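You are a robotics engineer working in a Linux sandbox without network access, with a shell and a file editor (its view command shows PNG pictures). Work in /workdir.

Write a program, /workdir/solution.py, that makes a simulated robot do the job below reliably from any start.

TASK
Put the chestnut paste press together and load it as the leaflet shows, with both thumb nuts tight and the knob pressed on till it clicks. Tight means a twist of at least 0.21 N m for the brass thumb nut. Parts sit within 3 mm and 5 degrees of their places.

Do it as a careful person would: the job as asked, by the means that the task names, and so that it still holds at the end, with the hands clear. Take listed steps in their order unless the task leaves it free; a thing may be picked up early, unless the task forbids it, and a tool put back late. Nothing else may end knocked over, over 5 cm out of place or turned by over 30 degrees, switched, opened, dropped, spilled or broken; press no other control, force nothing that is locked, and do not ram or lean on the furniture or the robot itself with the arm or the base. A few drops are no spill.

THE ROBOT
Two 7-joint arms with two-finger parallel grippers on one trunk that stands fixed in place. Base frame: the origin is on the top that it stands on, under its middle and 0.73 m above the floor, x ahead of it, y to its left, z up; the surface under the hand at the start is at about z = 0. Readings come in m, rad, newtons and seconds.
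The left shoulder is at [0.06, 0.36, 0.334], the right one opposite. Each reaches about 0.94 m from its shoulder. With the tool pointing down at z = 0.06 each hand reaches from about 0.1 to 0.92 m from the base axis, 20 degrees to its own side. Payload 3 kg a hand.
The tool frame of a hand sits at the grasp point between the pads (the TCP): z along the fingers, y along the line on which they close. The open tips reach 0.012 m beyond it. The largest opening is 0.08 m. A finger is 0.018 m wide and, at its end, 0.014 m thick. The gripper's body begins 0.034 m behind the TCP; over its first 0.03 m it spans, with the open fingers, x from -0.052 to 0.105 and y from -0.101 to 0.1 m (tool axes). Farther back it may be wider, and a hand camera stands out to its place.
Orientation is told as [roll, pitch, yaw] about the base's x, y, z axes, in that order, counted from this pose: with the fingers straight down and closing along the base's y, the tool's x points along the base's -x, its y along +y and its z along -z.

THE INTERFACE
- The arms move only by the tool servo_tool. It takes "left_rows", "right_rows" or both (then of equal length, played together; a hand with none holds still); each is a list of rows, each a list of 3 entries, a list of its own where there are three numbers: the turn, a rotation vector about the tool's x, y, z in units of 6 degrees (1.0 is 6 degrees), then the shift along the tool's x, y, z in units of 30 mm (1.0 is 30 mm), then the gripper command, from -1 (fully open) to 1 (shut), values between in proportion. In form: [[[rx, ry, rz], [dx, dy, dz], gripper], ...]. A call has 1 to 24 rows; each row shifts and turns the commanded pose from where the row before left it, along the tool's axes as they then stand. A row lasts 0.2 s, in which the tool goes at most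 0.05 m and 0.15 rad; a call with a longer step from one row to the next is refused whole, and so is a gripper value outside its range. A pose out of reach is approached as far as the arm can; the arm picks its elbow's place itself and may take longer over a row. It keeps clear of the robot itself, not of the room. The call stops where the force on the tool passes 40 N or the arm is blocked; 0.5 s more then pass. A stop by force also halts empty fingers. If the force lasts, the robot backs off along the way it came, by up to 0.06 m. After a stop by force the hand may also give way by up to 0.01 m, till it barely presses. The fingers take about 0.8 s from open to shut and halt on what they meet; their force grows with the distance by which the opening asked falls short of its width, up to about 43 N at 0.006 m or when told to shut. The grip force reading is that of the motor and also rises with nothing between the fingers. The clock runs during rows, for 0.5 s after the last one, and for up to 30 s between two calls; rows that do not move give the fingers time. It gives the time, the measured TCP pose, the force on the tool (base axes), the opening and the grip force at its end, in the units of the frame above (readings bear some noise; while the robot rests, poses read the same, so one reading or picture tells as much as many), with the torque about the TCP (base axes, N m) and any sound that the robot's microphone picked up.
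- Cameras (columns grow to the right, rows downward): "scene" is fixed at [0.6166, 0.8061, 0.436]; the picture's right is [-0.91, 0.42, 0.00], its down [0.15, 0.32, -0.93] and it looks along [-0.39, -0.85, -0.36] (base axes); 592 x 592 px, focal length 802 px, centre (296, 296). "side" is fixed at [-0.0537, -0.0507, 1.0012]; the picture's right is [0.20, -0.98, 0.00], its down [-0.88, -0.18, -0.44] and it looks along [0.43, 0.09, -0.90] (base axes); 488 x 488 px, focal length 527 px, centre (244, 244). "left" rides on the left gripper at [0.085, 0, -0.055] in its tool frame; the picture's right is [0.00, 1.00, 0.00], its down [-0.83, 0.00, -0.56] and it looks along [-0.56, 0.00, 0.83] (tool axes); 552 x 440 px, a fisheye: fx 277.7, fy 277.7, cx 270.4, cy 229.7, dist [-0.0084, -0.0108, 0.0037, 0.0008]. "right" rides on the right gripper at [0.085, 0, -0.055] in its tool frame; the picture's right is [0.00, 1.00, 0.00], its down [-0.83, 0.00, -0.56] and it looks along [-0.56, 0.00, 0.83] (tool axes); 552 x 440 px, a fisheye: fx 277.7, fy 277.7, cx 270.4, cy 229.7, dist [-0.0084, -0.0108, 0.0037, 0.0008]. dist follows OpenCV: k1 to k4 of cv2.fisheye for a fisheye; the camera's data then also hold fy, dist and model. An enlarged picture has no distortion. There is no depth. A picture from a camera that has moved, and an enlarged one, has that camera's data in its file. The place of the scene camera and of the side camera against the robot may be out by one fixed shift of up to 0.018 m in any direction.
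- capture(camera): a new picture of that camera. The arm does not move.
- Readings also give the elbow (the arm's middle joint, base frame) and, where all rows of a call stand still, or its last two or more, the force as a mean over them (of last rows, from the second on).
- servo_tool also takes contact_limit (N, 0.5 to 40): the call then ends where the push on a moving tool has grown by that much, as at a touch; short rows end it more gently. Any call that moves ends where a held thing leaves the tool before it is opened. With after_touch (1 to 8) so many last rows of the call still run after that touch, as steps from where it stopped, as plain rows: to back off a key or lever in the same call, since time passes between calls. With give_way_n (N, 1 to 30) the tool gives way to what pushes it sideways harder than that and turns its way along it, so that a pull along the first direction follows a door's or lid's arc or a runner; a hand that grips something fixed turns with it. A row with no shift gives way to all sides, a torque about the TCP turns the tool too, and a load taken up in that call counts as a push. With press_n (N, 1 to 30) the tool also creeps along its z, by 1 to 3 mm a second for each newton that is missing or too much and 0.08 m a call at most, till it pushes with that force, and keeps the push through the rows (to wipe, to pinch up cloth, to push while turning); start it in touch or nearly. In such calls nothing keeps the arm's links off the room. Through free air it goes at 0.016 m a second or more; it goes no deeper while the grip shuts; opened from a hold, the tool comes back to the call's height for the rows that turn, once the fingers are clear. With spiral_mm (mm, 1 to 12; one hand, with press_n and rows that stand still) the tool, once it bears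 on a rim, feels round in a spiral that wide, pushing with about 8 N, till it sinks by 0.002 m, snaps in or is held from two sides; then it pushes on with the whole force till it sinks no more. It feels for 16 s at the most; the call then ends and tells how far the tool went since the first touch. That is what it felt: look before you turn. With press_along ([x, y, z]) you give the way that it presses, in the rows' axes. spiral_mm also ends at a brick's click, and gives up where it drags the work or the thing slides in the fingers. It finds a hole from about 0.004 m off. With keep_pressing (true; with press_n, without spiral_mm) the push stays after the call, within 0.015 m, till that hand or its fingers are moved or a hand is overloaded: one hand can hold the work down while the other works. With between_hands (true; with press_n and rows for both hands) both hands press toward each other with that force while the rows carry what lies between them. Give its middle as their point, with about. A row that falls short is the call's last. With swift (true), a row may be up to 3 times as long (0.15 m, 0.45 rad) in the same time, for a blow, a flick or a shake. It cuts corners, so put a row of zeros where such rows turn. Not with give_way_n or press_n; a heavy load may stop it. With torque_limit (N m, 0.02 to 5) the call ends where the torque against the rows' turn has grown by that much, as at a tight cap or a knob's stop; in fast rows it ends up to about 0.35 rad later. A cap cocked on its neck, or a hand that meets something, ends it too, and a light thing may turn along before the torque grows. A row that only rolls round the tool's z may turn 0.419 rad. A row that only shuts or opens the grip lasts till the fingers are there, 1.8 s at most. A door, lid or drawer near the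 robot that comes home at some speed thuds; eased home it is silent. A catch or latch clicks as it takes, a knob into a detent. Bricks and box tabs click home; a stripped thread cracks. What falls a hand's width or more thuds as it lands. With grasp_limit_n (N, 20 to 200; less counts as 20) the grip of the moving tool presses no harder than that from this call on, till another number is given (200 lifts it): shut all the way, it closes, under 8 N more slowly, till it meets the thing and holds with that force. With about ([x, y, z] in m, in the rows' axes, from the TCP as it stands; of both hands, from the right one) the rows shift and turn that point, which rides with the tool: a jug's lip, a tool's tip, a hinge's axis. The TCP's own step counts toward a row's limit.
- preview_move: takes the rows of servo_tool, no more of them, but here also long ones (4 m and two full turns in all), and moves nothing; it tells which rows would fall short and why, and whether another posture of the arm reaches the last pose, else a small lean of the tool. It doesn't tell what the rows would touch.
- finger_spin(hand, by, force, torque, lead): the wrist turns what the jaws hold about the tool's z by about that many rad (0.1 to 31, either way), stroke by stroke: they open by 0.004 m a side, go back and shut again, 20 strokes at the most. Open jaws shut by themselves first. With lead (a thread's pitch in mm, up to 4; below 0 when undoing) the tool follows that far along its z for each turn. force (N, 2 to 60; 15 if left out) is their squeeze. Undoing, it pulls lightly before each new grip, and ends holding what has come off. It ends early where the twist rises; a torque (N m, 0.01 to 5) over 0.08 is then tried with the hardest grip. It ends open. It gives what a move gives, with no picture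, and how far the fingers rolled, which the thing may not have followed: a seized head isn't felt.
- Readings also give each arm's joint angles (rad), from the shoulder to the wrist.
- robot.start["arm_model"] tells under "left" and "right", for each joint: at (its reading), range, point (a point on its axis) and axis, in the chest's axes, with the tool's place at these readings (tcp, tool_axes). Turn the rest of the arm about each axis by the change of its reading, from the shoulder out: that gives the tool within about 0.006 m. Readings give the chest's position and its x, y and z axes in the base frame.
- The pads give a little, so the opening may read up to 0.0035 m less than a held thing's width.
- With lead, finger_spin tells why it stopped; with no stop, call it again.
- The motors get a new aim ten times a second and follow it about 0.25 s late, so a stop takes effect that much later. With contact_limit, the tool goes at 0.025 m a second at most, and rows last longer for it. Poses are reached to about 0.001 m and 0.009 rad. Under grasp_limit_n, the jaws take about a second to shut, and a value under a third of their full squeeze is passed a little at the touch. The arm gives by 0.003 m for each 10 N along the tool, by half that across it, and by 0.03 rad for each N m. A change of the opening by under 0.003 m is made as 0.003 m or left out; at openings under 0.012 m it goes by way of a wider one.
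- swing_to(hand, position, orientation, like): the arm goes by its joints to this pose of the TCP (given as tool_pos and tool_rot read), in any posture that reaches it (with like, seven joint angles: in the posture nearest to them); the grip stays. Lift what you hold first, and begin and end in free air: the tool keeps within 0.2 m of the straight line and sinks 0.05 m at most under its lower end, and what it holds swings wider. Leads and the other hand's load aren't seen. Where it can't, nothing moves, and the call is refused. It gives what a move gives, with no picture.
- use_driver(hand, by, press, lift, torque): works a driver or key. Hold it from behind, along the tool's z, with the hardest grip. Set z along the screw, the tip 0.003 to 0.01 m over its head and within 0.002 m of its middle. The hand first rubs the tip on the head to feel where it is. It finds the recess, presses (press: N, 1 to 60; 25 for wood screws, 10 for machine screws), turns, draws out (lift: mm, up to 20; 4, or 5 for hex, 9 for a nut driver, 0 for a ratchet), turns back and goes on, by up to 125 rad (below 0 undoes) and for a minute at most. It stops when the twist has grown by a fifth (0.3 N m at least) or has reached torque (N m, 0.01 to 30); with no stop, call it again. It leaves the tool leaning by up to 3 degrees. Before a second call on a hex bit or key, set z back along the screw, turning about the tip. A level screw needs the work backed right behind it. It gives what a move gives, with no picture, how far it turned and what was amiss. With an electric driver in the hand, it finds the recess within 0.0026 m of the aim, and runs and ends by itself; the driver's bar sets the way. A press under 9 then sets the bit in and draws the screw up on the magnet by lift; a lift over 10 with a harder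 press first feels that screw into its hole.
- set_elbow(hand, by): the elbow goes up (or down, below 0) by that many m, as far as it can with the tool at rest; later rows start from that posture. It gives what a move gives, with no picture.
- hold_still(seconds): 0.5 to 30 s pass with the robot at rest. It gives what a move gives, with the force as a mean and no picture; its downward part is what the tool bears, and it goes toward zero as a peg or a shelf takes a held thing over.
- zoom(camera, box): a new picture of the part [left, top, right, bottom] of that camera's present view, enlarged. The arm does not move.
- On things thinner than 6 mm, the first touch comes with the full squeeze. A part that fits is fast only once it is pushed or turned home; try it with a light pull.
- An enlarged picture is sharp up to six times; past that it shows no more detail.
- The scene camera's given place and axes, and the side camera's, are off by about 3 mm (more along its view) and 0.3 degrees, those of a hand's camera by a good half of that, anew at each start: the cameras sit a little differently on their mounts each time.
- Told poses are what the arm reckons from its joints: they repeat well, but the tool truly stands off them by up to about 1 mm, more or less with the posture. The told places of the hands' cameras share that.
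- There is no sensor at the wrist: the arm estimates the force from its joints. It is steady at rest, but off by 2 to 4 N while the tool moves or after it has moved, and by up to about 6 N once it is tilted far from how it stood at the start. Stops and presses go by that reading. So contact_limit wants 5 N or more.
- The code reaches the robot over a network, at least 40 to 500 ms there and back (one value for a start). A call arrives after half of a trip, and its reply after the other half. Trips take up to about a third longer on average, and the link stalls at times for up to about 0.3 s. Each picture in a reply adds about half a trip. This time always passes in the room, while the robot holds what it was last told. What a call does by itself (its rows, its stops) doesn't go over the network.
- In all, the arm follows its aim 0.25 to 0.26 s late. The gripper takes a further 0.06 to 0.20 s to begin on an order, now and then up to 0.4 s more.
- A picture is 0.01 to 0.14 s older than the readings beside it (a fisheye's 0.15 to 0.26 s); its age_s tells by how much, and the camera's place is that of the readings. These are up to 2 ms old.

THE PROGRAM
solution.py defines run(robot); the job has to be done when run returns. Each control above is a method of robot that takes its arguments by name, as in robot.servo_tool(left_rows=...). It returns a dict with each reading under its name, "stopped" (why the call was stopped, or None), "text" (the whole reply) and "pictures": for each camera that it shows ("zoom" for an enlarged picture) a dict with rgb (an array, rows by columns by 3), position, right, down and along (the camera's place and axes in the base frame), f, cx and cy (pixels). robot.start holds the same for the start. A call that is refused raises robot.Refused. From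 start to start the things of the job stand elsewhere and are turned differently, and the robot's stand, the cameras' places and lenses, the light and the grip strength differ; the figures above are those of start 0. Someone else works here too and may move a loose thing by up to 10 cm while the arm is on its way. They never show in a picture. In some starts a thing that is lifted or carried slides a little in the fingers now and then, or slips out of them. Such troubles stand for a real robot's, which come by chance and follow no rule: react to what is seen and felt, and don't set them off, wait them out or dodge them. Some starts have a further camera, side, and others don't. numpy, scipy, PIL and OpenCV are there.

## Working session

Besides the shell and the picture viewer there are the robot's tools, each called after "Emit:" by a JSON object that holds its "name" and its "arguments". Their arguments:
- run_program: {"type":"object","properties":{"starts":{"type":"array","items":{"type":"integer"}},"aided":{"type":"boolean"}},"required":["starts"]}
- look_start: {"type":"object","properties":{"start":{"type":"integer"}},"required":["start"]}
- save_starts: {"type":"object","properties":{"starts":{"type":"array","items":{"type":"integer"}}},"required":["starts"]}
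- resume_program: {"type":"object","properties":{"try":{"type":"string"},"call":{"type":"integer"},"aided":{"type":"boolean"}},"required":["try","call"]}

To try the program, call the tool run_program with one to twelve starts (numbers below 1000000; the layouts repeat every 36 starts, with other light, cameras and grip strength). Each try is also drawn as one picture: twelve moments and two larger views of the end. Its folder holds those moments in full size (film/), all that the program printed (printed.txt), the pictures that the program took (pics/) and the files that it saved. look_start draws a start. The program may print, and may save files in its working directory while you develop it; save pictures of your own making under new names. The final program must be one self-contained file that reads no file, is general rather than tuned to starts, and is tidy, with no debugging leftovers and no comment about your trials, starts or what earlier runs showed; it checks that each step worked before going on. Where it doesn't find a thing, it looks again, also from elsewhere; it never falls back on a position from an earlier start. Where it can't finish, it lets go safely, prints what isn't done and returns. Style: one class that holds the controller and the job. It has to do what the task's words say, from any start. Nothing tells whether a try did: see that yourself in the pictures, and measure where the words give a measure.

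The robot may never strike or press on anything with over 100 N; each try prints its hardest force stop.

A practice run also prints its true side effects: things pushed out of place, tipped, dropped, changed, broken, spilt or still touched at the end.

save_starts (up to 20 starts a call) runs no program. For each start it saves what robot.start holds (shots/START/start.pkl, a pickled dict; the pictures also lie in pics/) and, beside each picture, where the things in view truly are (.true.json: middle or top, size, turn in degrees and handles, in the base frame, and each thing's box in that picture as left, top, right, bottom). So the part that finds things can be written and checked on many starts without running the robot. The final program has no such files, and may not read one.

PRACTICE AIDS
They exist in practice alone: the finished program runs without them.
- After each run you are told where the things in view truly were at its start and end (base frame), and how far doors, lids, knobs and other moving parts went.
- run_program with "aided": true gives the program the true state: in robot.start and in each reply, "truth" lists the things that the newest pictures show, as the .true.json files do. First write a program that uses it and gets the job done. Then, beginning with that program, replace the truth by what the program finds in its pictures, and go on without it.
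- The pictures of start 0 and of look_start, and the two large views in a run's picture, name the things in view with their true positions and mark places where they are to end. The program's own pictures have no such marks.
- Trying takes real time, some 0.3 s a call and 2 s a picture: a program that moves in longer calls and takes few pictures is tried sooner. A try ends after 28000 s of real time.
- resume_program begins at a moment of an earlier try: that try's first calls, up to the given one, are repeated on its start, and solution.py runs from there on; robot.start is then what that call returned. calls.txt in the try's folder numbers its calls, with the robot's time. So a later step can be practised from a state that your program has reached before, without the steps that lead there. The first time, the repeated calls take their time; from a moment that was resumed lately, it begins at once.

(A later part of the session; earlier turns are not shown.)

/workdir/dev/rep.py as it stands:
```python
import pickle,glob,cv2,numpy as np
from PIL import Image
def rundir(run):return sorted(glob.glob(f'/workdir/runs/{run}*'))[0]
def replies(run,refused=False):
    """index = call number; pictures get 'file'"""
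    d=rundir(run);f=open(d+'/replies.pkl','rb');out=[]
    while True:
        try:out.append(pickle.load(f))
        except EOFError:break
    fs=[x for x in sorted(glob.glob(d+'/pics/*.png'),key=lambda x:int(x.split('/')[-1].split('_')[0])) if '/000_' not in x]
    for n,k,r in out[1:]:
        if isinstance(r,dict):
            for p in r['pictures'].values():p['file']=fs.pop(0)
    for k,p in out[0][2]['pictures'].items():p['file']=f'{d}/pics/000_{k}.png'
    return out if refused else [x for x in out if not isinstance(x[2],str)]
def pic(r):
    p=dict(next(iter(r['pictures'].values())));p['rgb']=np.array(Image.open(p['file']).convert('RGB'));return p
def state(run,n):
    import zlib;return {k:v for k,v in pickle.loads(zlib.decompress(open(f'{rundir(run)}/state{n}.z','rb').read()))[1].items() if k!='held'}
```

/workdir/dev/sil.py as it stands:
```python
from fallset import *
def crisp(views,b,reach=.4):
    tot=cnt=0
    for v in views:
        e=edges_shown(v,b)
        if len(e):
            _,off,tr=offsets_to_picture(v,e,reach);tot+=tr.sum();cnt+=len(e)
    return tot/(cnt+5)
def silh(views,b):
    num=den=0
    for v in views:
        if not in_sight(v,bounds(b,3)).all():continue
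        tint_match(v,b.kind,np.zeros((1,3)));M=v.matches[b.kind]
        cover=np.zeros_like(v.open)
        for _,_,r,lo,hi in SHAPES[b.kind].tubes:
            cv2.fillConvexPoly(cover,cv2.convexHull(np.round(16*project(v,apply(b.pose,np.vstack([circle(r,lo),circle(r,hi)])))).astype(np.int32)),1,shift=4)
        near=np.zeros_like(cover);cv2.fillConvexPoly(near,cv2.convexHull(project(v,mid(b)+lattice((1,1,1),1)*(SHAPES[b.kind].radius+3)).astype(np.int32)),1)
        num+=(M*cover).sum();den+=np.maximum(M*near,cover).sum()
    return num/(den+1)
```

```bash
cd /workdir && sed -n 400,951p src/h_job.py
```

```text
        guide = next((part for part in self.press if part.kind == kind), self.press[0]).pose
        x, y, _ = apply(guide, (step.at, 0, height - guide[2, 3]))
        return upright((x, y, step.seat), yaw_of(self.press[0].pose))

    def blame(self, way):
        """What a descent costs more because ones like it have led to trouble."""
        return sum(weight * (1 if norm(turn_between(bad.tool, way.tool)) < 0.5 else 0.2) for bad, weight in self.shunned
                   if bad.hand == way.hand and norm(bad.tool[:3, 3] - way.tool[:3, 3]) < 30)

    def best_descent(self, maps, hand, step, stances, grasp, gap, screw=False):
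        """The cheapest descent that brings a grasp, with a gap to open by, to one of a part's stances."""
        skin, found = hand_skin(step.width + gap), []
        for stance in stances if fits_hand(step.kind, grasp) else []:
            way = descent_to(maps, hand, stance @ grasp, skin, TALLEST + step.tip)
            if way and self.blame(way) < 2 * REFUSED:
                way.stances, way.stance, way.grasp = stances, stance, grasp
                way.cost += self.blame(way)
                found.append(way)
        if screw:
            found = sorted(found, key=lambda way: way.cost)[:8]
            for way in found:
                way.cost += 8 / (np.ptp(free_roll(maps, hand, way.low, skin)) + 0.01) - 1.6
        return min(found, key=lambda way: way.cost, default=None)

    def free_places(self, part, reserved=False):
        taken = ~self.room.bare | reserved
        for other in self.loose + self.press:
            if other is not part:
                taken |= footprint(other, 4)
        return free_places(part.kind, taken, (self.room.heights > 50) | footprint(self.press[0], 0))

    def plan(self, step, part, reserved=False):
        """How to take a part and where to bring it: to the press, or else to a place on the table
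        from which it can get there. Given reserved cells, it is only to be taken off them."""
        if lean_of(part.pose) > FALLEN:
            return self.plan_turn(step, part, reserved)
        maps = lru_cache(None)(lambda hand, angle: self.maps(hand, angle, part))
        stops = [part.pose, raised(self.seat_of(step), step.short)]

        @lru_cache(None)
        def descent(stop, hand, angle, spot, tilt):
            return self.best_descent(maps(hand, angle), hand, step, alike(step.kind, stops[stop]),
                                     grasp_of(step, spot, tilt), 8 if stop == 1 else 12,
                                     stop == 1 and step.kind == "nut")

        def leg(start, end):
            best = Record(cost=np.inf)
            tilts = TILTS[:1] if end == 1 and step.kind == "nut" else TILTS
            for tilt, hand, spot in product(tilts, SIDES, step.spots):
                angle = self.waiting_angle(OTHER[hand], [stops[stop] for stop in (start, end) if stop < 2])
                cost = tilt_cost(tilt, end == 1) + 0.6 * (hand != self.hand)
                ways = {}
                for stop in sorted((start, end)):
                    ways[stop] = cost < best.cost - 0.6 and descent(stop, hand, angle, spot, tilt)
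                    cost += ways[stop].cost if ways[stop] else np.inf
                if cost < best.cost:
                    best = Record(cost=cost, part=part, step=step, angle=angle, pick=ways[start], put=ways[end],
                                  final=end == 1)
            return best

        aside = np.any(reserved)
        best = Record(cost=np.inf) if aside else leg(0, 1)
        if best.cost > 12:
            for place in self.free_places(part, reserved)[slice(90) if SHAPES[part.kind].slab else slice(0, 48, 4)]:
                stops.append(place)
                first = leg(0, len(stops) - 1)
                if first.cost + RELAY_COST < best.cost:
                    first.cost += RELAY_COST + (0 if aside else leg(len(stops) - 1, 1).cost)
                    best = min(best, first, key=lambda plan: plan.cost)
        if best.cost > CARRY_COST and SHAPES[part.kind].slab and part.kind in self.fallen:
            best = min(best, self.plan_turn(step, part, reserved), key=lambda plan: plan.cost)
        return best

    def plan_turn(self, step, part, reserved):
        """How to take a fallen part and put it down turned towards upright, or else at a better place."""
        angles = {hand: self.waiting_angle(OTHER[hand], [part.pose]) for hand in SIDES}
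        maps = {hand: self.maps(hand, angles[hand], part) for hand in SIDES}
        free, best = self.free_places(part, reserved), Record(cost=np.inf)
        if SHAPES[part.kind].slab:
            places = [pose for place in free[:140:7] for pose in alike(part.kind, place)]
            turns = tips_of(step, part.pose)
        else:
            places = [pose for place in free[:48:8] for pose in alike(part.kind, place)[::3]]
            turns = turns_of(step, lean_of(part.pose)) + carries_of(step, lean_of(part.pose))
        for turn, hand in product(sorted(turns, key=lambda turn: turn.cost), SIDES):
            if turn.cost + 2 > best.cost:
                break
            hold = turn.hold
            if hand not in hold.picks:
                hold.picks[hand] = self.best_descent(maps[hand], hand, hold.step, alike(step.kind, part.pose),
                                                     hold.grasp, 12)
            pick = hold.picks[hand]
            if pick and turn.cost + pick.cost < best.cost:
                put = self.best_descent(maps[hand], hand, hold.step, [place @ turn.rest for place in places],
                                        hold.grasp, 8)
                if put and turn.cost + pick.cost + put.cost < best.cost:
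                    best = Record(cost=turn.cost + pick.cost + put.cost, part=part, step=hold.step, angle=angles[hand],
                                  pick=pick, put=put, final=False)
        return best

    def imagined(self, base, gone):
        """The job as it would stand with the base in another pose and some loose parts gone."""
        job = copy(self)
        job.press = moved_press(self.press, base)
        job.loose = [part for part in self.loose if all(part is not other for other in gone)]
        return job

    def clearings(self, part):
        """Ways to make room around a part by putting its neighbours aside."""
        near = sorted(self.loose, key=lambda other: norm(other.pose[:2, 3] - part.pose[:2, 3]))[1:4]
        return [Record(poses=[self.press[0].pose], gone=gone, reserved=footprint(part, 130), cost=2 * len(gone))
                for gone in [[other] for other in near] + [near] * (len(near) > 1)]

    def tracks(self):
        """Ways to make room by dragging the press, once the parts on its track are put aside."""
        base, options = self.press[0].pose, []
        fixed = ~self.room.bare & ~np.any([footprint(other, 20) for other in self.loose + self.press], 0)
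        fixed |= (self.room.heights > 8) | (robot_heights() > 0) & ~footprint(self.press[0], 14)
        for at, way in product((-POST, POST), np.vstack([circle(length, count=16) for length in (60, 100, 140, 190)])):
            poses, track = dragged(base, at, way), np.zeros(MAP_SIZE, np.float32)
            for pose in poses:
                stamp(track, bounds(Record(kind="base", pose=pose), 6), 1)
            if crampedness(poses[-1]) < 0.8 and not (fixed & (track > 0)).any():
                gone = [other for other in self.loose if track[cell_of(bounds(other, 8))].any()]
                options.append(Record(poses=poses, gone=gone, reserved=grown(track > 0, 50), at=at, way=way,
                                      cost=3 + norm(way) / 50 + 2 * len(gone) + 6 * crampedness(poses[-1])))
        return options

    def plan_drag(self, option):
        """How to grip a post low down, so that the hand has room all along its track."""
        post, found = upright(apply(option.poses[0], (option.at, 0, DRAG_GRIP.seat))), []
        for hand in SIDES:
            angle = self.waiting_angle(OTHER[hand], [post, shifted(post, option.way)])
            maps = {share: self.imagined(option.poses[round(share * (len(option.poses) - 1))], option.gone)
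                    .maps(hand, angle) for share in (0, 0.33, 0.67, 1)}
            for stance, tilt in product(alike("sleeve", post), (-60, 72, 84)):
                tool, ways = stance @ grasp_of(DRAG_GRIP, (0, 0), tilt * DEG) @ frame((0, 0, 7)), []
                for share in maps:
                    ways.append(all(ways) and descent_to(maps[share], hand, shifted(tool, share * option.way),
                                                         hand_skin(DRAG_OPENING), TALLEST))
                if all(ways):
                    pull = max(0.2 - unit(option.way) @ tool[:3, 2], 0)
                    found.append(Record(cost=max(way.cost for way in ways) + 15 * pull + self.blame(ways[0]), part=None,
                                        angle=angle, pick=ways[0], way=option.way, end=option.poses[-1]))
        return min(found, key=lambda plan: plan.cost, default=Record(cost=np.inf))

    def plan_room(self, step, part, options):
        """The next thing to do in the best of some ways to make room for a part; None if none helps."""
        steps, best, least = {step.kind: step for step in LEAFLET}, None, np.inf
        for option in sorted(options, key=lambda option: option.cost):
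            if option.cost + 2 > least:
                break
            plans = [self.plan_drag(option)] if len(option.poses) > 1 else []
            later = self.imagined(option.poses[-1], option.gone).plan(step, part)
            cost = option.cost + sum(plan.cost for plan in [later, *plans]) / 5
            if cost < least:
                asides = [self.plan(steps[other.kind], other, option.reserved) for other in option.gone]
                first = min(asides or plans, key=lambda plan: plan.cost)
                if first.cost < np.inf:
                    best, least = first, cost
        return best

    # Handling

    def before_sill(self, tool):
        return shifted(tool, way_out(self.room.brink, apply(tool, self.skin())))

    def go_down(self, tool):
        """Goes to a pose below, slowly over the last part of the way."""
        free = self.before_sill(tool)
        if self.pose()[2, 3] > tool[2, 3] + 30:
            self.glide(raised(free, 24), 30)
        if free[0, 3] < tool[0, 3] - 5:
            self.glide(free, 8)
        self.glide(tool, 8, settle=True)

    def hover(self, way):
        """Swings to the top of a descent; tells whether the robot agrees that it can go down there."""
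        self.way = way
        if self.swing(way.high):
            self.play([STILL])
            rows = self.rows_to(self.before_sill(way.tool), 25)
            if "short" not in self.robot.preview_move(**self.written(rows))["text"]:
                return True
        self.shunned.append((way, REFUSED))
        return False

    def bring(self, put):
        """Carries the load to the top of a descent, or of one like it if that one won't do."""
        load, stances = self.load, put.stances
        for _ in range(4):
            if put and self.hover(put):
                return put
            put = self.best_descent(self.maps(self.hand), self.hand, load.step, stances, load.grasp, 8,
                                    load.step.kind == "nut")
        raise RuntimeError("the hand can't bring it down")

    def overlap(self, part, tool):
        """How far a part reaches up past the finger tips, with the tool in a pose."""
        return corners_of(part.kind, part.pose)[:, 2].max() - tool[2, 3] + FINGER_TIP

    def take(self, step, part, pick):
        part.pose = pick.stance
        self.sight_part(part)
        tool = grasp_on(part, pick.grasp)
        self.go_down(raised(tool, self.overlap(part, tool) + 25))
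        if len(self.doubts) < 2:
            self.sight_part(part)
        tool = grasp_on(part, pick.grasp)
        self.note_fall(part)
        self.glide(raised(tool, self.overlap(part, tool) + 5), 5)
        if all(self.glide(tool, 3, contact_limit=8) and self.pose()[2, 3] > tool[2, 3] + 2.5 for _ in range(2)):
            raise RuntimeError("the hand met something on its way down")
        if SHAPES[part.kind].slab or part.kind == "cup" and lean_of(part.pose) > UPSIDE_DOWN:
            self.glide(tool @ frame((0, 0, 7)), 1, contact_limit=6)  # Thin edges are held as deep as can be.
        if part.kind == "paste":
            self.pinch(step.width)
        else:
            self.grip(0, grasp_limit_n=GRIP_LIMITS.get(part.kind, 200))
        if not -step.slack < self.opening() - step.width < 2:
            raise RuntimeError("the fingers did not close on it")
        off = inverse(part.pose @ pick.grasp) @ self.pose()
        grasp = pick.grasp @ frame(off[:3, 3] * (1, 0, 1), spin(1, turn_between(np.eye(4), off)[1]))
        self.loose = [other for other in self.loose if other is not part]
        self.load = Record(part=part, step=step, grasp=grasp, opening=self.opening(), pick=pick)
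        self.found_again(part.kind)

    def found_again(self, kind):
        self.fallen.pop(kind, None)
        self.doubts, self.unseen = [], None

    def pinch(self, width):
        """Holds something soft. Jaws that come from far or ask for much squeeze it too hard."""
        for opening in width - np.arange(1.6, 6):
            self.grip(width + 8, grasp_limit_n=200)
            self.grip(opening + 3.2)
            self.grip(opening)
            self.grip(self.opening() if self.opening() > opening - 3 else opening)
            if self.grip_force() > 0.6:
                return
        raise RuntimeError("the fingers did not close on it")

    def drag(self, plan):
        """Draws the press over the table by one of its posts."""
        tool, self.lost = plan.pick.tool, True
        depth = POST_TOP + 30 - tool[2, 3]
        self.go_down(raised(tool, depth))
        if self.glide(tool, 5, contact_limit=10):
            raise RuntimeError("the hand met something on its way down")
        self.grip(0, grasp_limit_n=200)
        if self.opening() < 3:
            raise RuntimeError("the fingers did not close on the post")
        self.play(self.rows_to(shifted(self.pose(), plan.way), 4) + [STILL])
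        self.press = moved_press(self.press, plan.end)
        self.grip(DRAG_OPENING)
        self.lift(depth, 5)

    def held(self):
        return Record(kind=self.load.part.kind, pose=self.pose() @ inverse(self.load.grasp))

    def underside(self):
        return self.held().pose[2, 3]

    def lower_to(self, height, pace, force):
        """Lowers the load until its underside is at a height; tells whether it got there."""
        self.lift(height - self.underside(), pace, contact_limit=force)
        return self.underside() < height + 2

    def let_go(self):
        """Opens the fingers and lifts them off the part, which is returned."""
        part, step = self.load.part, self.load.step
        part.pose, self.load = self.held().pose, None
        self.grip(step.width + 8)
        self.lift(self.overlap(part, self.pose()) + 8, 5)
        return part

    def set_down(self, put):
        """Puts the load on the table. Unless it was held upright, it has to be looked for afterwards."""
        put, load = self.bring(put), self.load
        self.go_down(raised(put.stance, 40) @ load.grasp)
        if not self.sight_load().sure or load.step not in LEAFLET:
            self.note_fall(self.held())
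            self.lost = True
        if not self.glide(raised(put.stance, 6) @ load.grasp, 5, contact_limit=10):
            self.lift(-7, 1, contact_limit=6)
        self.loose.append(self.let_go())
        self.rise()

    def held_seat(self, step, gate):
        """A step's seat, turned as the load is."""
        seat, held = self.seat_of(step, gate), self.held().pose
        if SHAPES[step.kind].slab:
            return nearest_alike(step.kind, seat, held)
        return upright(seat[:3, 3], yaw_of(held))

    def look_over_seat(self, step):
        """Holds the load where one picture shows both it and what it has to go on or into."""
        form, seat, top = SHAPES[step.kind], self.held_seat(step, 0), step.gates[0][1]
        mouth = Record(kind=step.kind, pose=raised(seat, top - step.seat))
        if form.slab:
            maps, side = self.maps(self.hand), np.copysign(1, self.load.grasp[1, 3])
            asides = [mouth.pose @ frame((0, side * way, 20)) @ self.load.grasp for way in (-60, -40, 70, 0)]
            tool = next((tool for tool in asides if descent_to(maps, self.hand, tool, self.skin(), 0)), asides[-1])
            points = apply(self.press[0].pose, list(product((-POST, POST), [0], (0, POST_TOP))))
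        else:
            tool = raised(mouth.pose, 18 + 1.3 * form.radius) @ self.load.grasp
            points = apply(mouth.pose, np.vstack([circle(form.radius + 12), circle(form.radius + 12, -20)]))
        self.go_down(tool)
        self.sight_press(points, 8 if form.slab else 3)

    def pass_gate(self, step, gate, nudges):
        """Leads the load down past one of its gates, trying each nudge in turn."""
        height = step.gates[gate][1]
        seat = self.held_seat(step, gate)
        for nudge in nudges:
            for gap in (12, 6, 3, 1.5):
                if self.underside() > height + gap + 1 or gap < 2:
                    tool = shifted(seat, np.add(nudge, (0, 0, height + gap - step.seat))) @ self.load.grasp
                    self.glide(tool, max(gap / 2, 2), contact_limit=8)
            free = self.bearing()
            if self.lower_to(max(height - 7, step.seat + max(step.short, 1)), 1.5, 8) and self.bearing() < free + 4:
                return True
            self.lift(height + 5 - self.underside(), 2)
        return False

    def insert(self, step, put):
        """Leads the load into its seat. From high above, a slab hides the press."""
        self.bring(put)
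        if SHAPES[step.kind].slab:
            self.sight_load()
        else:
            self.sight_press(bounds(self.press[0], 0), 8)
        for nudges in NUDGES:
            if clearance(self.maps(self.hand), apply(raised(self.held_seat(step, -1), step.short) @ self.load.grasp,
                                                     hand_skin(step.width + 8)[:len(HAND_SKIN)])) < 0:
                raise RuntimeError(f"the hand has no room with the {step.kind} held like this")
            self.look_over_seat(step)
            if all(self.pass_gate(step, gate, nudges) for gate in range(len(step.gates))) and self.slide_home(step):
                return
            self.lift(step.gates[0][1] + 20 - self.underside(), 5)
        raise RuntimeError(f"the {step.kind} does not go in")

    def slide_home(self, step):
        """Lowers the load the rest of the way, in line with the base as far as its guide has play."""
        off = (seated(step, self.press[0].pose).pose - self.seat_of(step))[:3, 3] * (1, 1, 0)
        if norm(off) > 0.5:
            self.glide(shifted(self.pose(), unit(off) * min(norm(off), 1.5)), 1, contact_limit=8)
        end = step.seat + step.short
        for force in (10, 13, 16):
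            if self.underside() < end + 6 or self.lower_to(end + 4, 5, force):
                return self.lower_to(end - 0.5, 1, 6) or self.underside() < end + 3
        return False

    def roll(self, angle, sink=0.0, pace=0.38, **options):
        """Turns the tool about its own axis, clockwise from above; returns whether a twist
        stopped it and how far it got."""
        count, start = int(abs(angle) / pace) + 1, self.pose()
        twisted = self.play([((0, 0, angle / count), (0, 0, sink / count))] * count, **options)
        return twisted, (turn_between(start, self.pose())[2] - angle / 2 + np.pi) % (2 * np.pi) + angle / 2 - np.pi

    def stroke(self, step, height, angle, pace, torque):
        """Grips the nut anew at a height and turns it on; returns what roll does."""
        self.grip(step.width + 10)
        first, last = free_roll(self.maps(self.hand), self.hand, self.joints(), hand_skin(step.width + 10))
        angle = min(angle, last - first)
        self.roll(min(last - angle, 0))
        x, y, _ = self.seat_of(step)[:3, 3]
        axes = tool_axes(yaw_of(self.pose() @ frame(rotation=FINGERS_DOWN)))
        self.glide(frame((x, y, max(height, OVER_PISTON)), axes), 2)
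        self.grip(0)
        if self.opening() > step.width - 5:
            sink = min(angle * THREAD_LEAD, self.pose()[2, 3] - OVER_PISTON)
            result = self.roll(angle, sink, pace, torque_limit=torque)
            if self.opening() > step.width - 5:
                return result
        raise RuntimeError("the fingers have lost the nut")

    def screw_down(self, step, thread):
        """Turns the held nut down its post: fast over most of the thread that it surely has before it,
        then slowly until three strokes running end at a twist. After each twist comes a short stroke
        in which the pads slip, which they do past tight and well before the thread would suffer."""
        top, turn, firm = self.underside() + step.tip + FINGER_TIP + 2, 0, 0
        load, self.load, self.unseen = self.load, None, seated(step, self.press[0].pose)
        for _ in range(120):
            height, free = top - turn * THREAD_LEAD, thread - 3 - turn
            twisted, angle = self.stroke(step, height, *((min(free, 4.2), 0.38, JAMMED) if free > 1 else (2, 0.1, TIGHT)))
            turn += angle + (self.stroke(step, height, 0.7, 0.2, JAMMED)[1] if twisted else 0)
            firm = firm + 1 if twisted and angle < 0.6 and turn > thread else 0
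            if firm == 3:
                self.load = load
                return
            if turn > 1.5 * THREAD:
                break
        raise RuntimeError("the nut does not come tight")

    def press_home(self, step):
        """Pushes the knob with the shut fingers, ever deeper until it clicks. The arm's give limits
        the force, and each push is brief so as to spare the paste."""
        top = self.seat_of(step)[:3, 3] + (0, 0, SHAPES["knob"].height + step.short)
        axes = self.pose()[:3, :3]
        tool = frame(top - FINGER_TIP * axes[:, 2], axes)
        self.glide(raised(tool, 15), 5)
        self.grip(0)
        for depth in (18, 22, 26, 29, 32, 35):
            if not self.clicked:
                self.glide(raised(tool, 3), 3, settle=True)
                self.play([((0, 0, 0), way * depth * axes[2]) for way in (-1, 1)])
        self.glide(raised(tool, 20), 5)
        self.grip(60)
        self.lift(45, 15, settle=True)
        if not self.clicked:
            raise RuntimeError("the knob does not click")

    def inspect(self, step):
        """The part in a step's seat, as the hand sees it from above; a knob is pressed home first."""
        part = self.sight_seat(step)
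        if part and step.kind == "knob" and not self.clicked and part.pose[2, 3] < step.seat + 6:
            self.press_home(step)
            part = self.sight_seat(step)
        self.rise()
        return part

    def accept(self, step, part):
        """Adds a part to the press if it is in its place, else to the loose ones; tells which."""
        off = (part.pose - seated(step, self.press[0].pose).pose)[:3, 3]
        if norm(off[:2]) > 4 or off[2] > (3.5 if step.short else 4.5) or lean_of(part.pose) > 6 * DEG:
            self.loose.append(part)
            return False
        self.press = moved_press(self.press + [part], levelled(self.press[0].pose))
        self.found_again(part.kind)
        return True

    def search_seat(self, step):
        """Looks for a missing part in its seat."""
        seat = self.seat_of(step)
        ways = [self.best_descent(self.maps(hand), hand, step, alike(step.kind, raised(seat, 60)),
                                  grasp_of(step, step.spots[0], 0), 30) for hand in SIDES]
        way = min((way for way in ways if way), key=lambda way: way.cost, default=None)
        if way:
            self.use(way.hand)
            self.grip(step.width + 30)
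            if self.hover(way):
                self.go_down(way.tool)
                return self.inspect(step)
        return None

    def carry_out(self, step):
        """Takes a step's part one leg further; tells whether it is in its place then."""
        parts = [part for part in self.loose if part.kind == step.kind]
        missing = len(parts) < sum(other.kind == step.kind for other in self.to_do)
        if missing or self.unseen:
            part = self.search_seat(step) or (self.unseen if missing or self.doubts else None)
            if part and step.kind == "nut":
                self.loose.append(part)
            elif part and self.accept(step, part):
                return True
            parts = [part] if part else parts
        plan = min((self.plan(step, part) for part in parts), key=lambda plan: plan.cost, default=None)
        if not plan:
            raise RuntimeError("it is not to be seen")
        stuck = plan.cost == np.inf
        if stuck and not self.fresh:
            self.lost = True
            return False
        if stuck or crampedness(self.press[0].pose) > 1:
            plan = self.plan_room(step, parts[0], self.tracks() + self.clearings(parts[0]) * int(stuck)) or plan
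        if plan.cost == np.inf:
            self.troubles += 2
            raise RuntimeError("no hand can bring it to its place")
        self.use(plan.pick.hand, plan.angle)
        self.grip(plan.step.width + 12 if plan.part else DRAG_OPENING)
        if not self.hover(plan.pick):
            return False
        if not plan.part:
            self.drag(plan)
            return False
        self.take(plan.step, plan.part, plan.pick)
        if plan.final:
            return self.fit_in(step, plan.put)
        self.rise()
        self.set_down(plan.put)
        return False

    def fit_in(self, step, put):
        """Fits the load into the press; tells whether it is in its place then."""
        self.clicked = False
        on_post = step.kind == "nut" and norm(self.load.part.pose[:3, 3] - self.seat_of(step)[:3, 3]) < 12
        if not on_post:
            self.rise()
            self.insert(step, put)
        if step.kind == "nut":
            self.screw_down(step, 0 if on_post else THREAD)
        self.let_go()
        self.lift(45, 15, settle=True)
        part, assumed = self.inspect(step), seated(step, self.press[0].pose)
        if part or self.clicked:
            return self.accept(step, assumed if self.clicked else part)
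        self.unseen, self.way = None if step.kind == "knob" else assumed, None
        raise RuntimeError("it is not to be seen in its place")

    def free_hand(self):
        """After a trouble: lifts the hand clear and puts what it still holds on the table."""
        if not self.load:
            self.grip(self.opening() + 8)
        self.rise()
        if self.load:
            load, maps = self.load, self.maps(self.hand)
            stances = [stance for place in self.free_places(load.part)[:40] for stance in alike(load.part.kind, place)]
            self.set_down(self.best_descent(maps, self.hand, load.step, stances, load.grasp, 12) or load.pick)

    def get_ready(self):
        """Lifts both hands from where they start and parks the one that looks second."""
        for self.hand in SIDES:
            tool = self.pose()
            self.glide(frame((min(tool[0, 3], 480), tool[1, 3], 400), tool[:3, :3]), 30)
        self.use("left")

    def attempt(self, action, subject):
        """Does something and returns what it gives; after a trouble, tells of it and returns None."""
        try:
            return action()
        except Exception as trouble:
            print(f"{subject}: {trouble}")
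            self.lost = True
            self.shunned += [(self.way, TROUBLED)] if self.way else []
            return None
        finally:
            self.way = None

    def advance(self):
        self.fresh = self.lost
        if self.lost:
            self.free_hand()
            self.survey()
        return self.carry_out(self.to_do[0])

    def run(self):
        self.attempt(self.get_ready, "start")
        while self.to_do and self.troubles < ATTEMPTS:
            if self.attempt(self.advance, self.to_do[0].kind):
                self.to_do.pop(0)
                self.troubles = 0
            else:
                self.troubles += 1 if self.lost else 0.5
        if self.to_do:
            self.attempt(self.free_hand, "end")
            print("Not done: " + ", ".join(step.kind for step in self.to_do))
        self.attempt(lambda: self.use(OTHER[self.hand]), "end")


def run(robot):
    Job(robot).run()
```

```bash
cd /workdir && cat dev/closeset.py; cat dev/at.py; cat dev/trace.py
```

```text
from sil import *
import re
def closeset(kind,runs,what='PART'):
    """close looks of a kind in aided runs: job, view, true record"""
    for d in sorted(sum((glob.glob(f'/workdir/runs/{a}*') for a in runs),[])):
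        run=d.split('/')[-1]
        if not os.path.exists(d+'/trace.txt'):continue
        R=None
        for l in open(d+'/trace.txt'):
            m=re.match(r'#(\d+) \d+s %s %s .*ERR'%(what,kind),l)
            if m:
                n=int(m.group(1));R=R or raw(run)
                try:s,v=shot(run,n)
                except Exception as e:continue
                T=[t for t in R[n][2].get('truth',[]) if NAMES.get(t['name'])==kind]
                if T:
                    c=v.lens.size/2
                    t=min(T,key=lambda t:norm(project(v,np.array(t['centre'])*1000)-c))
                    yield run,n,s,v,t,l
import sys;sys.path.insert(0,'/workdir/dev')
from plantest2 import *
from rep import state,rundir
import pickle
def raw(run):
    f=open(rundir(run)+'/replies.pkl','rb');R=[]
    while True:
        try:R.append(pickle.load(f))
        except EOFError:break
    return [x for x in R if not isinstance(x[2],str)]
def at(run,n):
    s=Fake(1);s.__dict__.update(state(run,n))
    r=next(x[2] for x in raw(run)[n::-1] if 't' in x[2])
    s.Q={h:np.array(r[h+'_joint angles']) for h in SIDES};s.to_do=LEAFLET[len(LEAFLET)-len(s.to_do):];return s
def resurvey(run,n):
    """views of the survey that ended at call n, with the present code"""
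    from rep import replies,pic
    s=at(run,n);R=replies(run);wide=[];close=[]
    for i in range(n,0,-1):
        if R[i][0]=='capture':
            s.hand=R[i][1]['camera'];s.w=80
            for L,j in((wide,i),(close,i+1)):p=pic(R[j][2]);v=s.view(p);v.raw=p['rgb'];L.append(v)
            if len(wide)==6:break
    return s,wide,close
def shot(run,n,s=None):
    """view of call n"""
    from rep import replies,pic
    R=replies(run)
    if s is None:s=at(run,max(k for k in (int(f.split('state')[-1][:-2]) for f in glob.glob(rundir(run)+'/state*.z')) if k<=n))
    s.hand=R[n][1]['camera'];s.w=1000*next(x[2][s.hand+'_opening'] for x in R[n::-1] if s.hand+'_opening' in x[2]);p=pic(R[n][2]);v=s.view(p);v.raw=p['rgb'];return s,v


# ======================= development tracer =======================
import zlib as _z, base64 as _b, pickle as _pk, time as _tm, os as _os, sys as _sys
np.set_printoptions(suppress=True, precision=1, linewidth=200)
_NAMES={'press base':'base','catch cup':'cup','barrel shelf':'shelf','perforated die':'die','red seal ring':'ring','clear barrel':'barrel','chestnut paste roll':'paste','piston':'piston','long sleeve':'sleeve','top bar':'bar','guide bush':'bush','brass thumb nut':'nut','round knob':'knob'}
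_print=print
def print(*a,echo=True):
    if echo or OFFLINE:_print(*[str(x)[:150] for x in a],flush=True)
    if not OFFLINE:
        with open('trace.txt','a') as f:_print(*a,file=f)
class _Rec:
    def __init__(s,robot,n=0):
        s.r=robot;s.Refused=robot.Refused;s.start=robot.start;s.n=n;s.truth=[];s.f=open('replies.pkl','wb') if not OFFLINE else None;s.keep('start',{},robot.start)
    def keep(s,name,kw,r):
        if isinstance(r,dict) and r.get('pictures'):s.truth=r.get('truth') or []
        if s.f:
            if isinstance(r,dict):
                r={k:v for k,v in r.items() if k!='arm_model'}
                r['pictures']={k:{**p,'rgb':None} for k,p in (r.get('pictures') or {}).items()};r.pop('text',None)
            _pk.dump((name,kw,r),s.f);s.f.flush()
    def __getattr__(s,name):
        def call(**kw):
            try:r=getattr(s.r,name)(**kw)
            except s.Refused as e:s.keep(name,kw,str(e));print('   REFUSED',name,str(e)[:200],echo=False);raise
            s.n+=1;s.keep(name,kw,r);return r
        return call
class Traced(Job):
    def say(s,*a): print(f"#{s.robot.n} {s.readings['t']:.0f}s",*a,echo=False)
    def true(s,body):
        c=apply(body.pose,(0,0,SHAPES[body.kind].height/2));T=[t for t in s.robot.truth if _NAMES.get(t['name'])==body.kind]
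        if not T:return None,None
        t=min(T,key=lambda t:norm(np.array(t['centre'])*1000-c));return c-np.array(t['centre'])*1000,t
    def err(s,body):
        e,t=s.true(body)
        if e is None:return ''
        y=f" dyaw {(yaw_of(body.pose)/DEG-t['yaw']+90)%180-90:.1f}" if SHAPES[body.kind].slab else ''
        return f"ERR {body.kind} {e@s.pose()[:3,:3]*(1,1,-1)} lean {lean_of(body.pose)/DEG:.1f}/{t['tilt']}{y}"
    def command(s,name,**kw):
        try:return super().command(name,**kw)
        finally:
            r=s.readings;f=_sys._getframe(1);names=[]
            while f and f.f_code.co_name not in('carry_out','run'):
                if f.f_code.co_name not in('play','<genexpr>','glide','lift','command'):names.append(f.f_code.co_name)
                f=f.f_back
            names=[n for i,n in enumerate(names) if n not in names[:i]]
            s.say('  .',s.hand[0],'<'.join(names[:2]),s.pose()[:3,3],f"u={s.underside():.1f}" if s.load else '',f"w={s.opening():.1f}",'F',np.array(r[s.hand+'_contact_force']),f"tq {r[s.hand+'_wrist_torque'][2]}" if 'roll' in names else '',('STOP '+r['stopped'][r['stopped'].find(':')+1:][:60]) if r['stopped'] else '',('HEARD '+str(r['heard'])) if r.get('heard') else '')
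    def survey(s):
        t=_tm.process_time();super().survey()
        s.say('SURVEY cpu %.0f'%(_tm.process_time()-t),'base',s.press[0].pose[:2,3],round(yaw_of(s.press[0].pose)/DEG),' '.join(f"{p.kind}({p.pose[0,3]:.0f},{p.pose[1,3]:.0f}{'' if lean_of(p.pose)<.07 else ',L%.0f'%(lean_of(p.pose)/DEG)}):{p.likeness:.2f}" for p in s.loose))
    def plan_room(s,step,part,options):
        t=_tm.process_time();Traced.quiet=True;p=super().plan_room(step,part,options);Traced.quiet=False
        s.say('PLAN ROOM',None if not p else p.part.kind if p.part else f"drag {p.pick.hand} {p.pick.tool[:3,3]} {p.pick.tool[:3,2]} by {p.way} to {p.end[:2,3]} {yaw_of(p.end)/DEG:.0f}",'cpu %.0f'%(_tm.process_time()-t));return p
    def plan(s,step,part,reserved=False):
        t=_tm.process_time();p=super().plan(step,part,reserved)
        if getattr(Traced,'quiet',0):return p
        s.say('PLAN',step.kind,'cost %.1f'%p.cost,'' if p.cost==np.inf else f"{p.pick.hand} tilt {lean_of(p.pick.tool@frame(rotation=FINGERS_DOWN))/DEG:.0f} pick {p.pick.cost:.1f} put {p.put.cost:.1f} {'' if p.final else 'RELAY'+str(p.put.stance[:2,3])}",'cpu %.0f'%(_tm.process_time()-t));return p
    def carry_out(s,step):
        s.say('rss',__import__('resource').getrusage(0).ru_maxrss//1024,'=====',step.kind)
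        if s.robot.f:open(f'state{s.robot.n}.z','wb').write(_z.compress(_pk.dumps((s.robot.n,{k:v for k,v in s.__dict__.items() if k not in('robot','readings','last','survey','free_hand','get_ready')}|{'backdrop':[]}))))
        if len(LEAFLET)-len(s.to_do)>=ONLY:raise _Enough()
        return super().carry_out(step)
    def advance(s):
        try:return super().advance()
        except Exception as e:
            if not isinstance(e,(RuntimeError,s.robot.Refused)):
                import traceback;print('BUG',traceback.format_exc(),echo=False);print('BUG')
            raise
    def rise(s):
        if s.load and not s.lost and s.load.part.kind in DROPS and lean_of(s.held().pose)<.3 and s.load.part.kind==s.to_do[0].kind and len(s.to_do) not in s.__dict__.setdefault('dropped',set()):
            s.dropped.add(len(s.to_do));rng=np.random.default_rng(int(s.readings['t']*100));h=rng.uniform(40,240);v=rng.uniform(0,25)*(h>170)
            points=apply(s.pose(),s.skin());s.lift(32,8);s.glide(shifted(s.pose(),way_out(s.room.brink,points)),8)
            if h>170:super().rise()
            else:s.lift(h-32,30)
            way=unit((np.array([400,0,0])-s.pose()[:3,3])*(1,1,0))*v@s.pose()[:3,:3]
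            s.say('DROP',s.load.part.kind,'h %.0f v %.0f'%(s.underside(),v));s.asked[s.hand]=s.opening()+10
            try:s.play([((0,0,0.04*(v>0)),way)]*3)
            except RuntimeError:pass
            s.load and s.note_fall(s.held());s.load=s.way=None;raise RuntimeError('it has slipped out of the fingers')
        return super().rise()
    def hover(s,way):
        ok=super().hover(way)
        s.say('  . hover ok' if ok else 'HOVER refused',s.hand[0],way.tool[:3,3],'%.1f'%way.cost,way.high,way.low)
        return ok
    def look_at(s,points):
        s.last=super().look_at(points);return s.last
    def sight_part(s,part):
        p0=part.pose.copy()
        try:super().sight_part(part)
        finally:s.say('PART',part.kind,'moved',part.pose[:3,3]-p0[:3,3],'like %.2f'%likeness([s.last],part,[o for o in s.loose+s.press if o is not part]),s.err(part))
    def sight_load(s,view=None,others=()):
        view=view or s.look_at(bounds(s.held(),12))
        g=s.load.grasp.copy();s.kept=Record(kind=s.load.part.kind,pose=view.tool@inverse(g));before=s.err(s.kept)
        load=s.load
        try:r=super().sight_load(view,others);s.kept=r or s.kept;return r
        finally:s.say('LOAD',s.kept.kind,'change',(inverse(load.grasp)-inverse(g))[:3,3],turn_between(g,load.grasp)/DEG,'sup %.2f'%support(view,[s.kept],others),s.err(s.kept),'| prior',before[4:])
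    def sight_press(s,points,reach):
        p0=s.press[0].pose.copy()
        try:super().sight_press(points,reach)
        finally:
            g=next(p for p in s.press if p.kind==s.load.step.gates[0][0]);a,b=s.true(s.kept)[0],s.true(g)[0]
            s.say('PRESS',reach,'moved',s.press[0].pose[:3,3]-p0[:3,3],'%.1f'%((yaw_of(s.press[0].pose)-yaw_of(p0))/DEG),'sup %.2f'%support(s.last,s.press,[s.kept]),s.err(g),'' if a is None or b is None else f"REL {(a-b)@s.pose()[:3,:3]}")
    def sight_seat(s,step):
        p=super().sight_seat(step)
        s.say('SEAT',step.kind,*(('sup %.2f'%p.support,'off',p.pose[:3,3]-s.seat_of(step)[:3,3],s.err(p)) if p else ['NONE']));return p
RESUME=None
ONLY=99
DROPS=()
class _Enough(BaseException):pass
OFFLINE=False
def run(robot):
    if RESUME:
        n,state=_pk.loads(_z.decompress(_b.b64decode(RESUME)));job=Traced.__new__(Traced);job.__dict__.update(state);job.robot=_Rec(robot,n);job.readings=robot.start
        job.to_do=LEAFLET[len(LEAFLET)-len(job.to_do):];job.get_ready=lambda:None
    else:job=Traced(_Rec(robot))
    try:job.run()
    except _Enough:pass
    job.say('END cpu %.0f'%_tm.process_time())
```

```bash
cd /workdir && cat src/e_vision.py
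```

```text
# ----------------------------------------------------------------------------------------------
# Pictures
# ----------------------------------------------------------------------------------------------

def told_eye(picture):
    """The camera's pose as the robot tells it."""
    axes = Rotation.from_matrix(np.c_[picture["right"], picture["down"], picture["along"]])
    return frame(1000 * np.array(picture["position"]), axes.as_matrix())


def lens_of(picture):
    return Record(focus=np.array([picture["f"], picture.get("fy", picture["f"])]),
                  centre=np.array([picture["cx"], picture["cy"]]) - 0.5,
                  bends=picture.get("dist"), size=np.array(picture["rgb"].shape[1::-1]))


def through(lens, points):
    """The pixels at which points, given in the camera's axes, appear."""
    flat, depth = points[..., :2], np.maximum(points[..., 2:], 1)
    if lens.bends is None:
        return flat / depth * lens.focus.astype(points.dtype) + lens.centre.astype(points.dtype)
    angle = np.arctan2(norm(flat)[..., None], depth)
    bent = angle * np.polyval([*lens.bends[::-1], 1], angle ** 2)
    return unit(flat) * bent * lens.focus + lens.centre


def project(view, points):
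    return through(view.lens, apply(inverse(view.eye), points))


def sample(image, pixels):
    """An image at any array of pixels; zero outside it."""
    flat = pixels.astype(np.float32).reshape(-1, 2)
    table = np.pad(flat, ((0, 1000 - len(flat) % 1000), (0, 0))).reshape(-1, 1000, 2)
    found = cv2.remap(image, table, None, cv2.INTER_LINEAR).reshape(-1, *image.shape[2:])
    return found[:len(flat)].reshape(pixels.shape[:-1] + image.shape[2:])


def view_of(picture, tool, mount):
    """A picture of a hand camera, with what is worked out from it once."""
    rgb = cv2.GaussianBlur(picture["rgb"].astype(np.float32), (0, 0), 0.8)
    slope = (cv2.Sobel(rgb, -1, 1, 0) + 1j * cv2.Sobel(rgb, -1, 0, 1)) / 8
    power = (abs(slope) ** 2).sum(2)
    grain = np.sqrt(np.percentile(power[power > 0], 35))
    grain_lines = -(slope ** 2).sum(2) / (power + (3 * grain + 1) ** 2)
    view = Record(rgb=rgb, tints=tints_of(rgb), grain=grain, lines=np.dstack([grain_lines.real, grain_lines.imag]),
                  fields={}, matches={}, lens=lens_of(picture), tool=tool, eye=tool @ mount,
                  open=np.zeros(rgb.shape[:2], np.uint8))
    view.open[3:-3, 3:-3] = 1
    return view


def tints_of(rgb):
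    """Brightness, greenness and warmth of each pixel, against those of the green table."""
    red, green, blue = np.log(cv2.GaussianBlur(rgb, (0, 0), 1) + 10).transpose(2, 0, 1)
    tints = np.dstack([green, green - (red + blue) / 2, red - blue])
    greenish = tints[(tints[..., 1] > 0.045) & (tints[..., 1] < 0.13) & (tints[..., 2] < 0.4)]
    return tints - (np.median(greenish, 0) if len(greenish) > 3000 else np.float32([5, 0.08, 0.05]))


def mask_out(view, points):
    cv2.fillConvexPoly(view.open, cv2.convexHull(np.clip(project(view, points), -3000, 3000).astype(np.int32)), 0)
    view.fields = {}


def mask_hand(view, opening):
    for box in finger_boxes(opening) + [(-31, 31, y, y + 40, -50, -33) for y in range(-100, 100, 40)]:
        mask_out(view, apply(view.tool, box_skin(box, 15)))


def in_sight(view, points):
    """Whether points lie in the picture and not behind the hand."""
    return sample(view.open, project(view, points)) > 0


# ----------------------------------------------------------------------------------------------
# Fitting the parts' edges to pictures
# ----------------------------------------------------------------------------------------------

def outline_edges(form, eye):
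    """The lines along which turned bodies curve out of an eye's sight."""
    edges = []
    for x, outline in form.lathes:
        bearing, distance = np.arctan2(eye[1], eye[0] - x), np.hypot(eye[1], eye[0] - x)
        for (r0, z0), (r1, z1) in zip(outline, outline[1:] + outline[:1]):
            if abs(z1 - z0) > 3 and r0 and r1:
                level = r0 + (r1 - r0) * (eye[2] - z0) / (z1 - z0)
                if abs(level) < distance:
                    for angle in bearing + np.array([1, -1]) * np.arccos(level / distance):
                        c, s = np.cos(angle), np.sin(angle)
                        edges.append(line_edge((x + r0 * c, r0 * s, z0), (x + r1 * c, r1 * s, z1)))
    return edges


def hidden_by(body, points, eye, skin=0.25):
    """Whether a body lies between points and the eye."""
    form = SHAPES[body.kind]
    local = inverse(body.pose)
    start = apply(local, points)
    way = apply(local, eye) - start + 1e-9
    hidden = np.zeros(len(points), bool)
    if form.slab:
        a, b, _, top = form.slab
        cuts = (np.array([[(-a, -b, 0)], [(a, b, top)]]) + [[[skin]], [[-skin]]] - start) / way
        enter, leave = np.maximum(cuts.min(0).max(1), 0), np.minimum(cuts.max(0).min(1), 1)
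        ends = start[:, :2] + np.array([enter, leave])[..., None] * way[:, :2]
        hidden = enter < leave
        for x, radius in form.holes:
            hidden &= norm(ends - (x, 0)).max(0) > radius + skin
    for x, inner, outer, low, high in form.tubes:
        flat = start[:, :2] - (x, 0)
        cuts = np.clip((np.array([[low + skin], [high - skin]]) - start[:, 2]) / way[:, 2], 0, 1)
        nearest = np.clip(-(flat * way[:, :2]).sum(1) / (way[:, :2] ** 2).sum(1), cuts.min(0), cuts.max(0))
        radii = norm(flat + np.array([nearest, *cuts])[..., None] * way[:, :2])
        hidden |= ((cuts[0] != cuts[1]) & (radii[0] < outer - skin)
                   & (radii[1:].max(0) > (inner + skin if inner else -1)))
    return hidden


def carried(pose, edges):
    return np.c_[apply(pose, edges[:, :3]), edges[:, 3:] @ pose[:3, :3].T]


def edges_seen(body, eye, others=()):
    """The edges of a body that nothing hides from an eye. The clear barrel shows all of its own."""
    form = SHAPES[body.kind]
    edges = carried(body.pose, np.vstack([form.creases] + outline_edges(form, apply(inverse(body.pose), eye))))
    for other in [body] * (body.kind != "barrel") + [other for other in others if other is not body]:
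        edges = edges[~hidden_by(other, edges[:, :3], eye)]
    return edges


def edges_shown(view, body, others=()):
    edges = edges_seen(body, view.eye[:3, 3], others)
    return edges[in_sight(view, edges[:, :3])]


def line_field(view, blur):
    """The direction of the picture's lines, blurred by some pixels, and where they are in sight."""
    blur = max(round(blur, 1), 0.3)
    if blur not in view.fields:
        field = np.dstack([cv2.GaussianBlur(view.lines, (0, 0), blur), np.ones_like(view.open)])
        view.fields = {blur: (field * view.open[..., None]).astype(np.float32)}
    return view.fields[blur]


def agreement(view, edges, shifts, blur):
    """For each shift of some edges: how many of their points lie on like lines, and are in sight."""
    local = inverse(view.eye)
    points = apply(local, edges[:, :3]).astype(np.float32)
    moves = (shifts @ local[:3, :3].T).astype(np.float32)
    middle = points + moves.mean(0)
    runs = through(view.lens, middle + edges[:, 3:] @ local[:3, :3].T) - through(view.lens, middle)
    runs = (unit(runs) @ (1, 1j)) ** 2
    field = line_field(view, blur * view.lens.focus[0] / norm(middle.mean(0)))
    sums = []
    for some in np.array_split(moves, len(moves) // 4000 + 1):
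        found = sample(field, through(view.lens, points + some[:, None]))
        sums.append(np.c_[found[..., 0] @ runs.real + found[..., 1] @ runs.imag, found[..., 2].sum(1)])
    return np.vstack(sums).T


def offsets_to_picture(view, edges, reach):
    """For each edge point: the way across the edge, how far the picture's edge lies along that way
    (looking about reach far) and how distinct it is."""
    points, runs = edges[:, :3], edges[:, 3:]
    rays = points - view.eye[:3, 3]
    across = unit(np.cross(rays, runs))
    pixel = (norm(rays) / view.lens.focus[0])[:, None]
    width = max(reach / np.median(pixel), 1)
    steps = np.arange(-round(3 * width) - 1, round(3 * width) + 1.1, 0.5)
    paths = points[:, None] + (steps * pixel)[..., None] * across[:, None]
    shades = sum(sample(view.rgb, project(view, paths + (k * pixel * runs)[:, None])) for k in (-2, 0, 2)) / 3
    slope = norm(shades[:, 3:] - shades[:, :-3]) / 1.5
    before, here, after = slope[:, :-2], slope[:, 1:-1], slope[:, 2:]
    places = steps[1:-4] + 0.75 + 0.25 * (before - after) / np.minimum(before - 2 * here + after, -1e-6)
    strength = ((here >= before) & (here > after)) * here ** 2 / (here ** 2 + (3 * view.grain + 1) ** 2)
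    rank = strength * (1 + 0.15 * np.log1p(here)) * np.exp(-0.5 * (places / width) ** 2)
    best = np.arange(len(points)), rank.argmax(1)
    found = np.clip(places[best], steps[0], steps[-1])
    return across, found * pixel[:, 0], strength[best] / (1 + (found / width) ** 2) ** 2


def group(bodies, spread):
    """Bodies that move as one. Spread is how far they may be off, in the first one's axes:
    along x, y and z, and about them in degrees."""
    return Record(bodies=bodies, spread=np.multiply(spread, (1, 1, 1, DEG, DEG, DEG)) + 1e-6, moved=np.zeros(6))


def move_group(members, motion):
    pivot = members.bodies[0].pose
    change = pivot @ frame(motion[:3], turned(motion[3:])) @ inverse(pivot)
    for body in members.bodies:
        body.pose = change @ body.pose
    members.moved += motion


def fit(views, groups, others=(), reaches=(1.2, 0.9, 0.6, 0.45, 0.3, 0.25, 0.2, 0.2)):
    """Moves groups of bodies until their edges lie on those in the pictures."""
    bodies = list({id(body): body for members in groups for body in members.bodies}.values())
    spread = np.concatenate([members.spread for members in groups])
    sights = [(view, body, carried(inverse(body.pose), edges_shown(view, body, [*bodies, *others])))
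              for view in views for body in bodies]
    for reach in reaches:
        rows = [np.diag(1 / spread)]
        wanted = [-np.concatenate([members.moved for members in groups]) / spread]
        for view, body, own_edges in sights:
            if not len(own_edges):
                continue
            edges = carried(body.pose, own_edges)
            across, offset, trust = offsets_to_picture(view, edges, reach)
            weight = np.sqrt(trust) / (0.5 + reach)
            effects = []
            for members in groups:
                pivot = members.bodies[0].pose
                arm, way = apply(inverse(pivot), edges[:, :3]), across @ pivot[:3, :3]
                effects.append(np.c_[way, np.cross(arm, way)] * any(body is b for b in members.bodies))
            rows.append(np.hstack(effects) * weight[:, None])
            wanted.append(offset * weight)
        motions = np.linalg.lstsq(np.vstack(rows) * spread, np.concatenate(wanted), rcond=None)[0] * spread
        for members, motion in zip(groups, motions.reshape(-1, 6)):
            move_group(members, motion)


def best_shift(view, bodies, shifts, others=(), blur=0.3, stiffness=0.001):
    """The one of some shifts that lays bodies best on a picture; stiffness weighs against long ones."""
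    scores = -stiffness * norm(shifts) ** 2
    edges = np.vstack([edges_shown(view, body, [*bodies, *others]) for body in bodies])
    if len(edges):
        scores += agreement(view, edges[::len(edges) // 400 + 1], shifts, blur)[0]
    return shifts[scores.argmax()]


def support(view, bodies, others=()):
    """The share of some bodies' edges that a picture bears out."""
    edges = np.vstack([edges_shown(view, body, [*bodies, *others]) for body in bodies])
    return agreement(view, edges, np.zeros((1, 3)), 0)[0, 0] / (len(edges) + 20) if len(edges) else 0


def crispness(views, body, others=()):
    """The share of a body's edges that lie right on edges in the pictures. Soft shades don't count."""
    shown = [(view, edges_shown(view, body, others)) for view in views]
    trusts = [offsets_to_picture(view, edges, 0.4)[2] for view, edges in shown if len(edges)]
    return sum(map(np.sum, trusts)) / (sum(map(len, trusts)) + 20)


def lattice(reach, spacing):
    """Points around the origin, as far as reach along x, y and z."""
    ticks = [np.arange(-(far // spacing), far // spacing + 1) * spacing for far in reach]
    return np.stack(np.meshgrid(*ticks, indexing="ij"), -1).reshape(-1, 3)


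def mount_error(view):
    """How far the wide open pads appear from where they are, in the tool's axes."""
    pads = Record(kind="pads", pose=view.tool)
    shifts = lattice((9, 5, 9), 0.6) @ view.tool[:3, :3].T
    pads.pose = shifted(pads.pose, best_shift(view, [pads], shifts))
    fit([view], [group([pads], (2, 2, 2, 0, 0, 0))], reaches=(0.6, 0.4, 0.3, 0.3, 0.3))
    return apply(inverse(view.tool), pads.pose[:3, 3])
```

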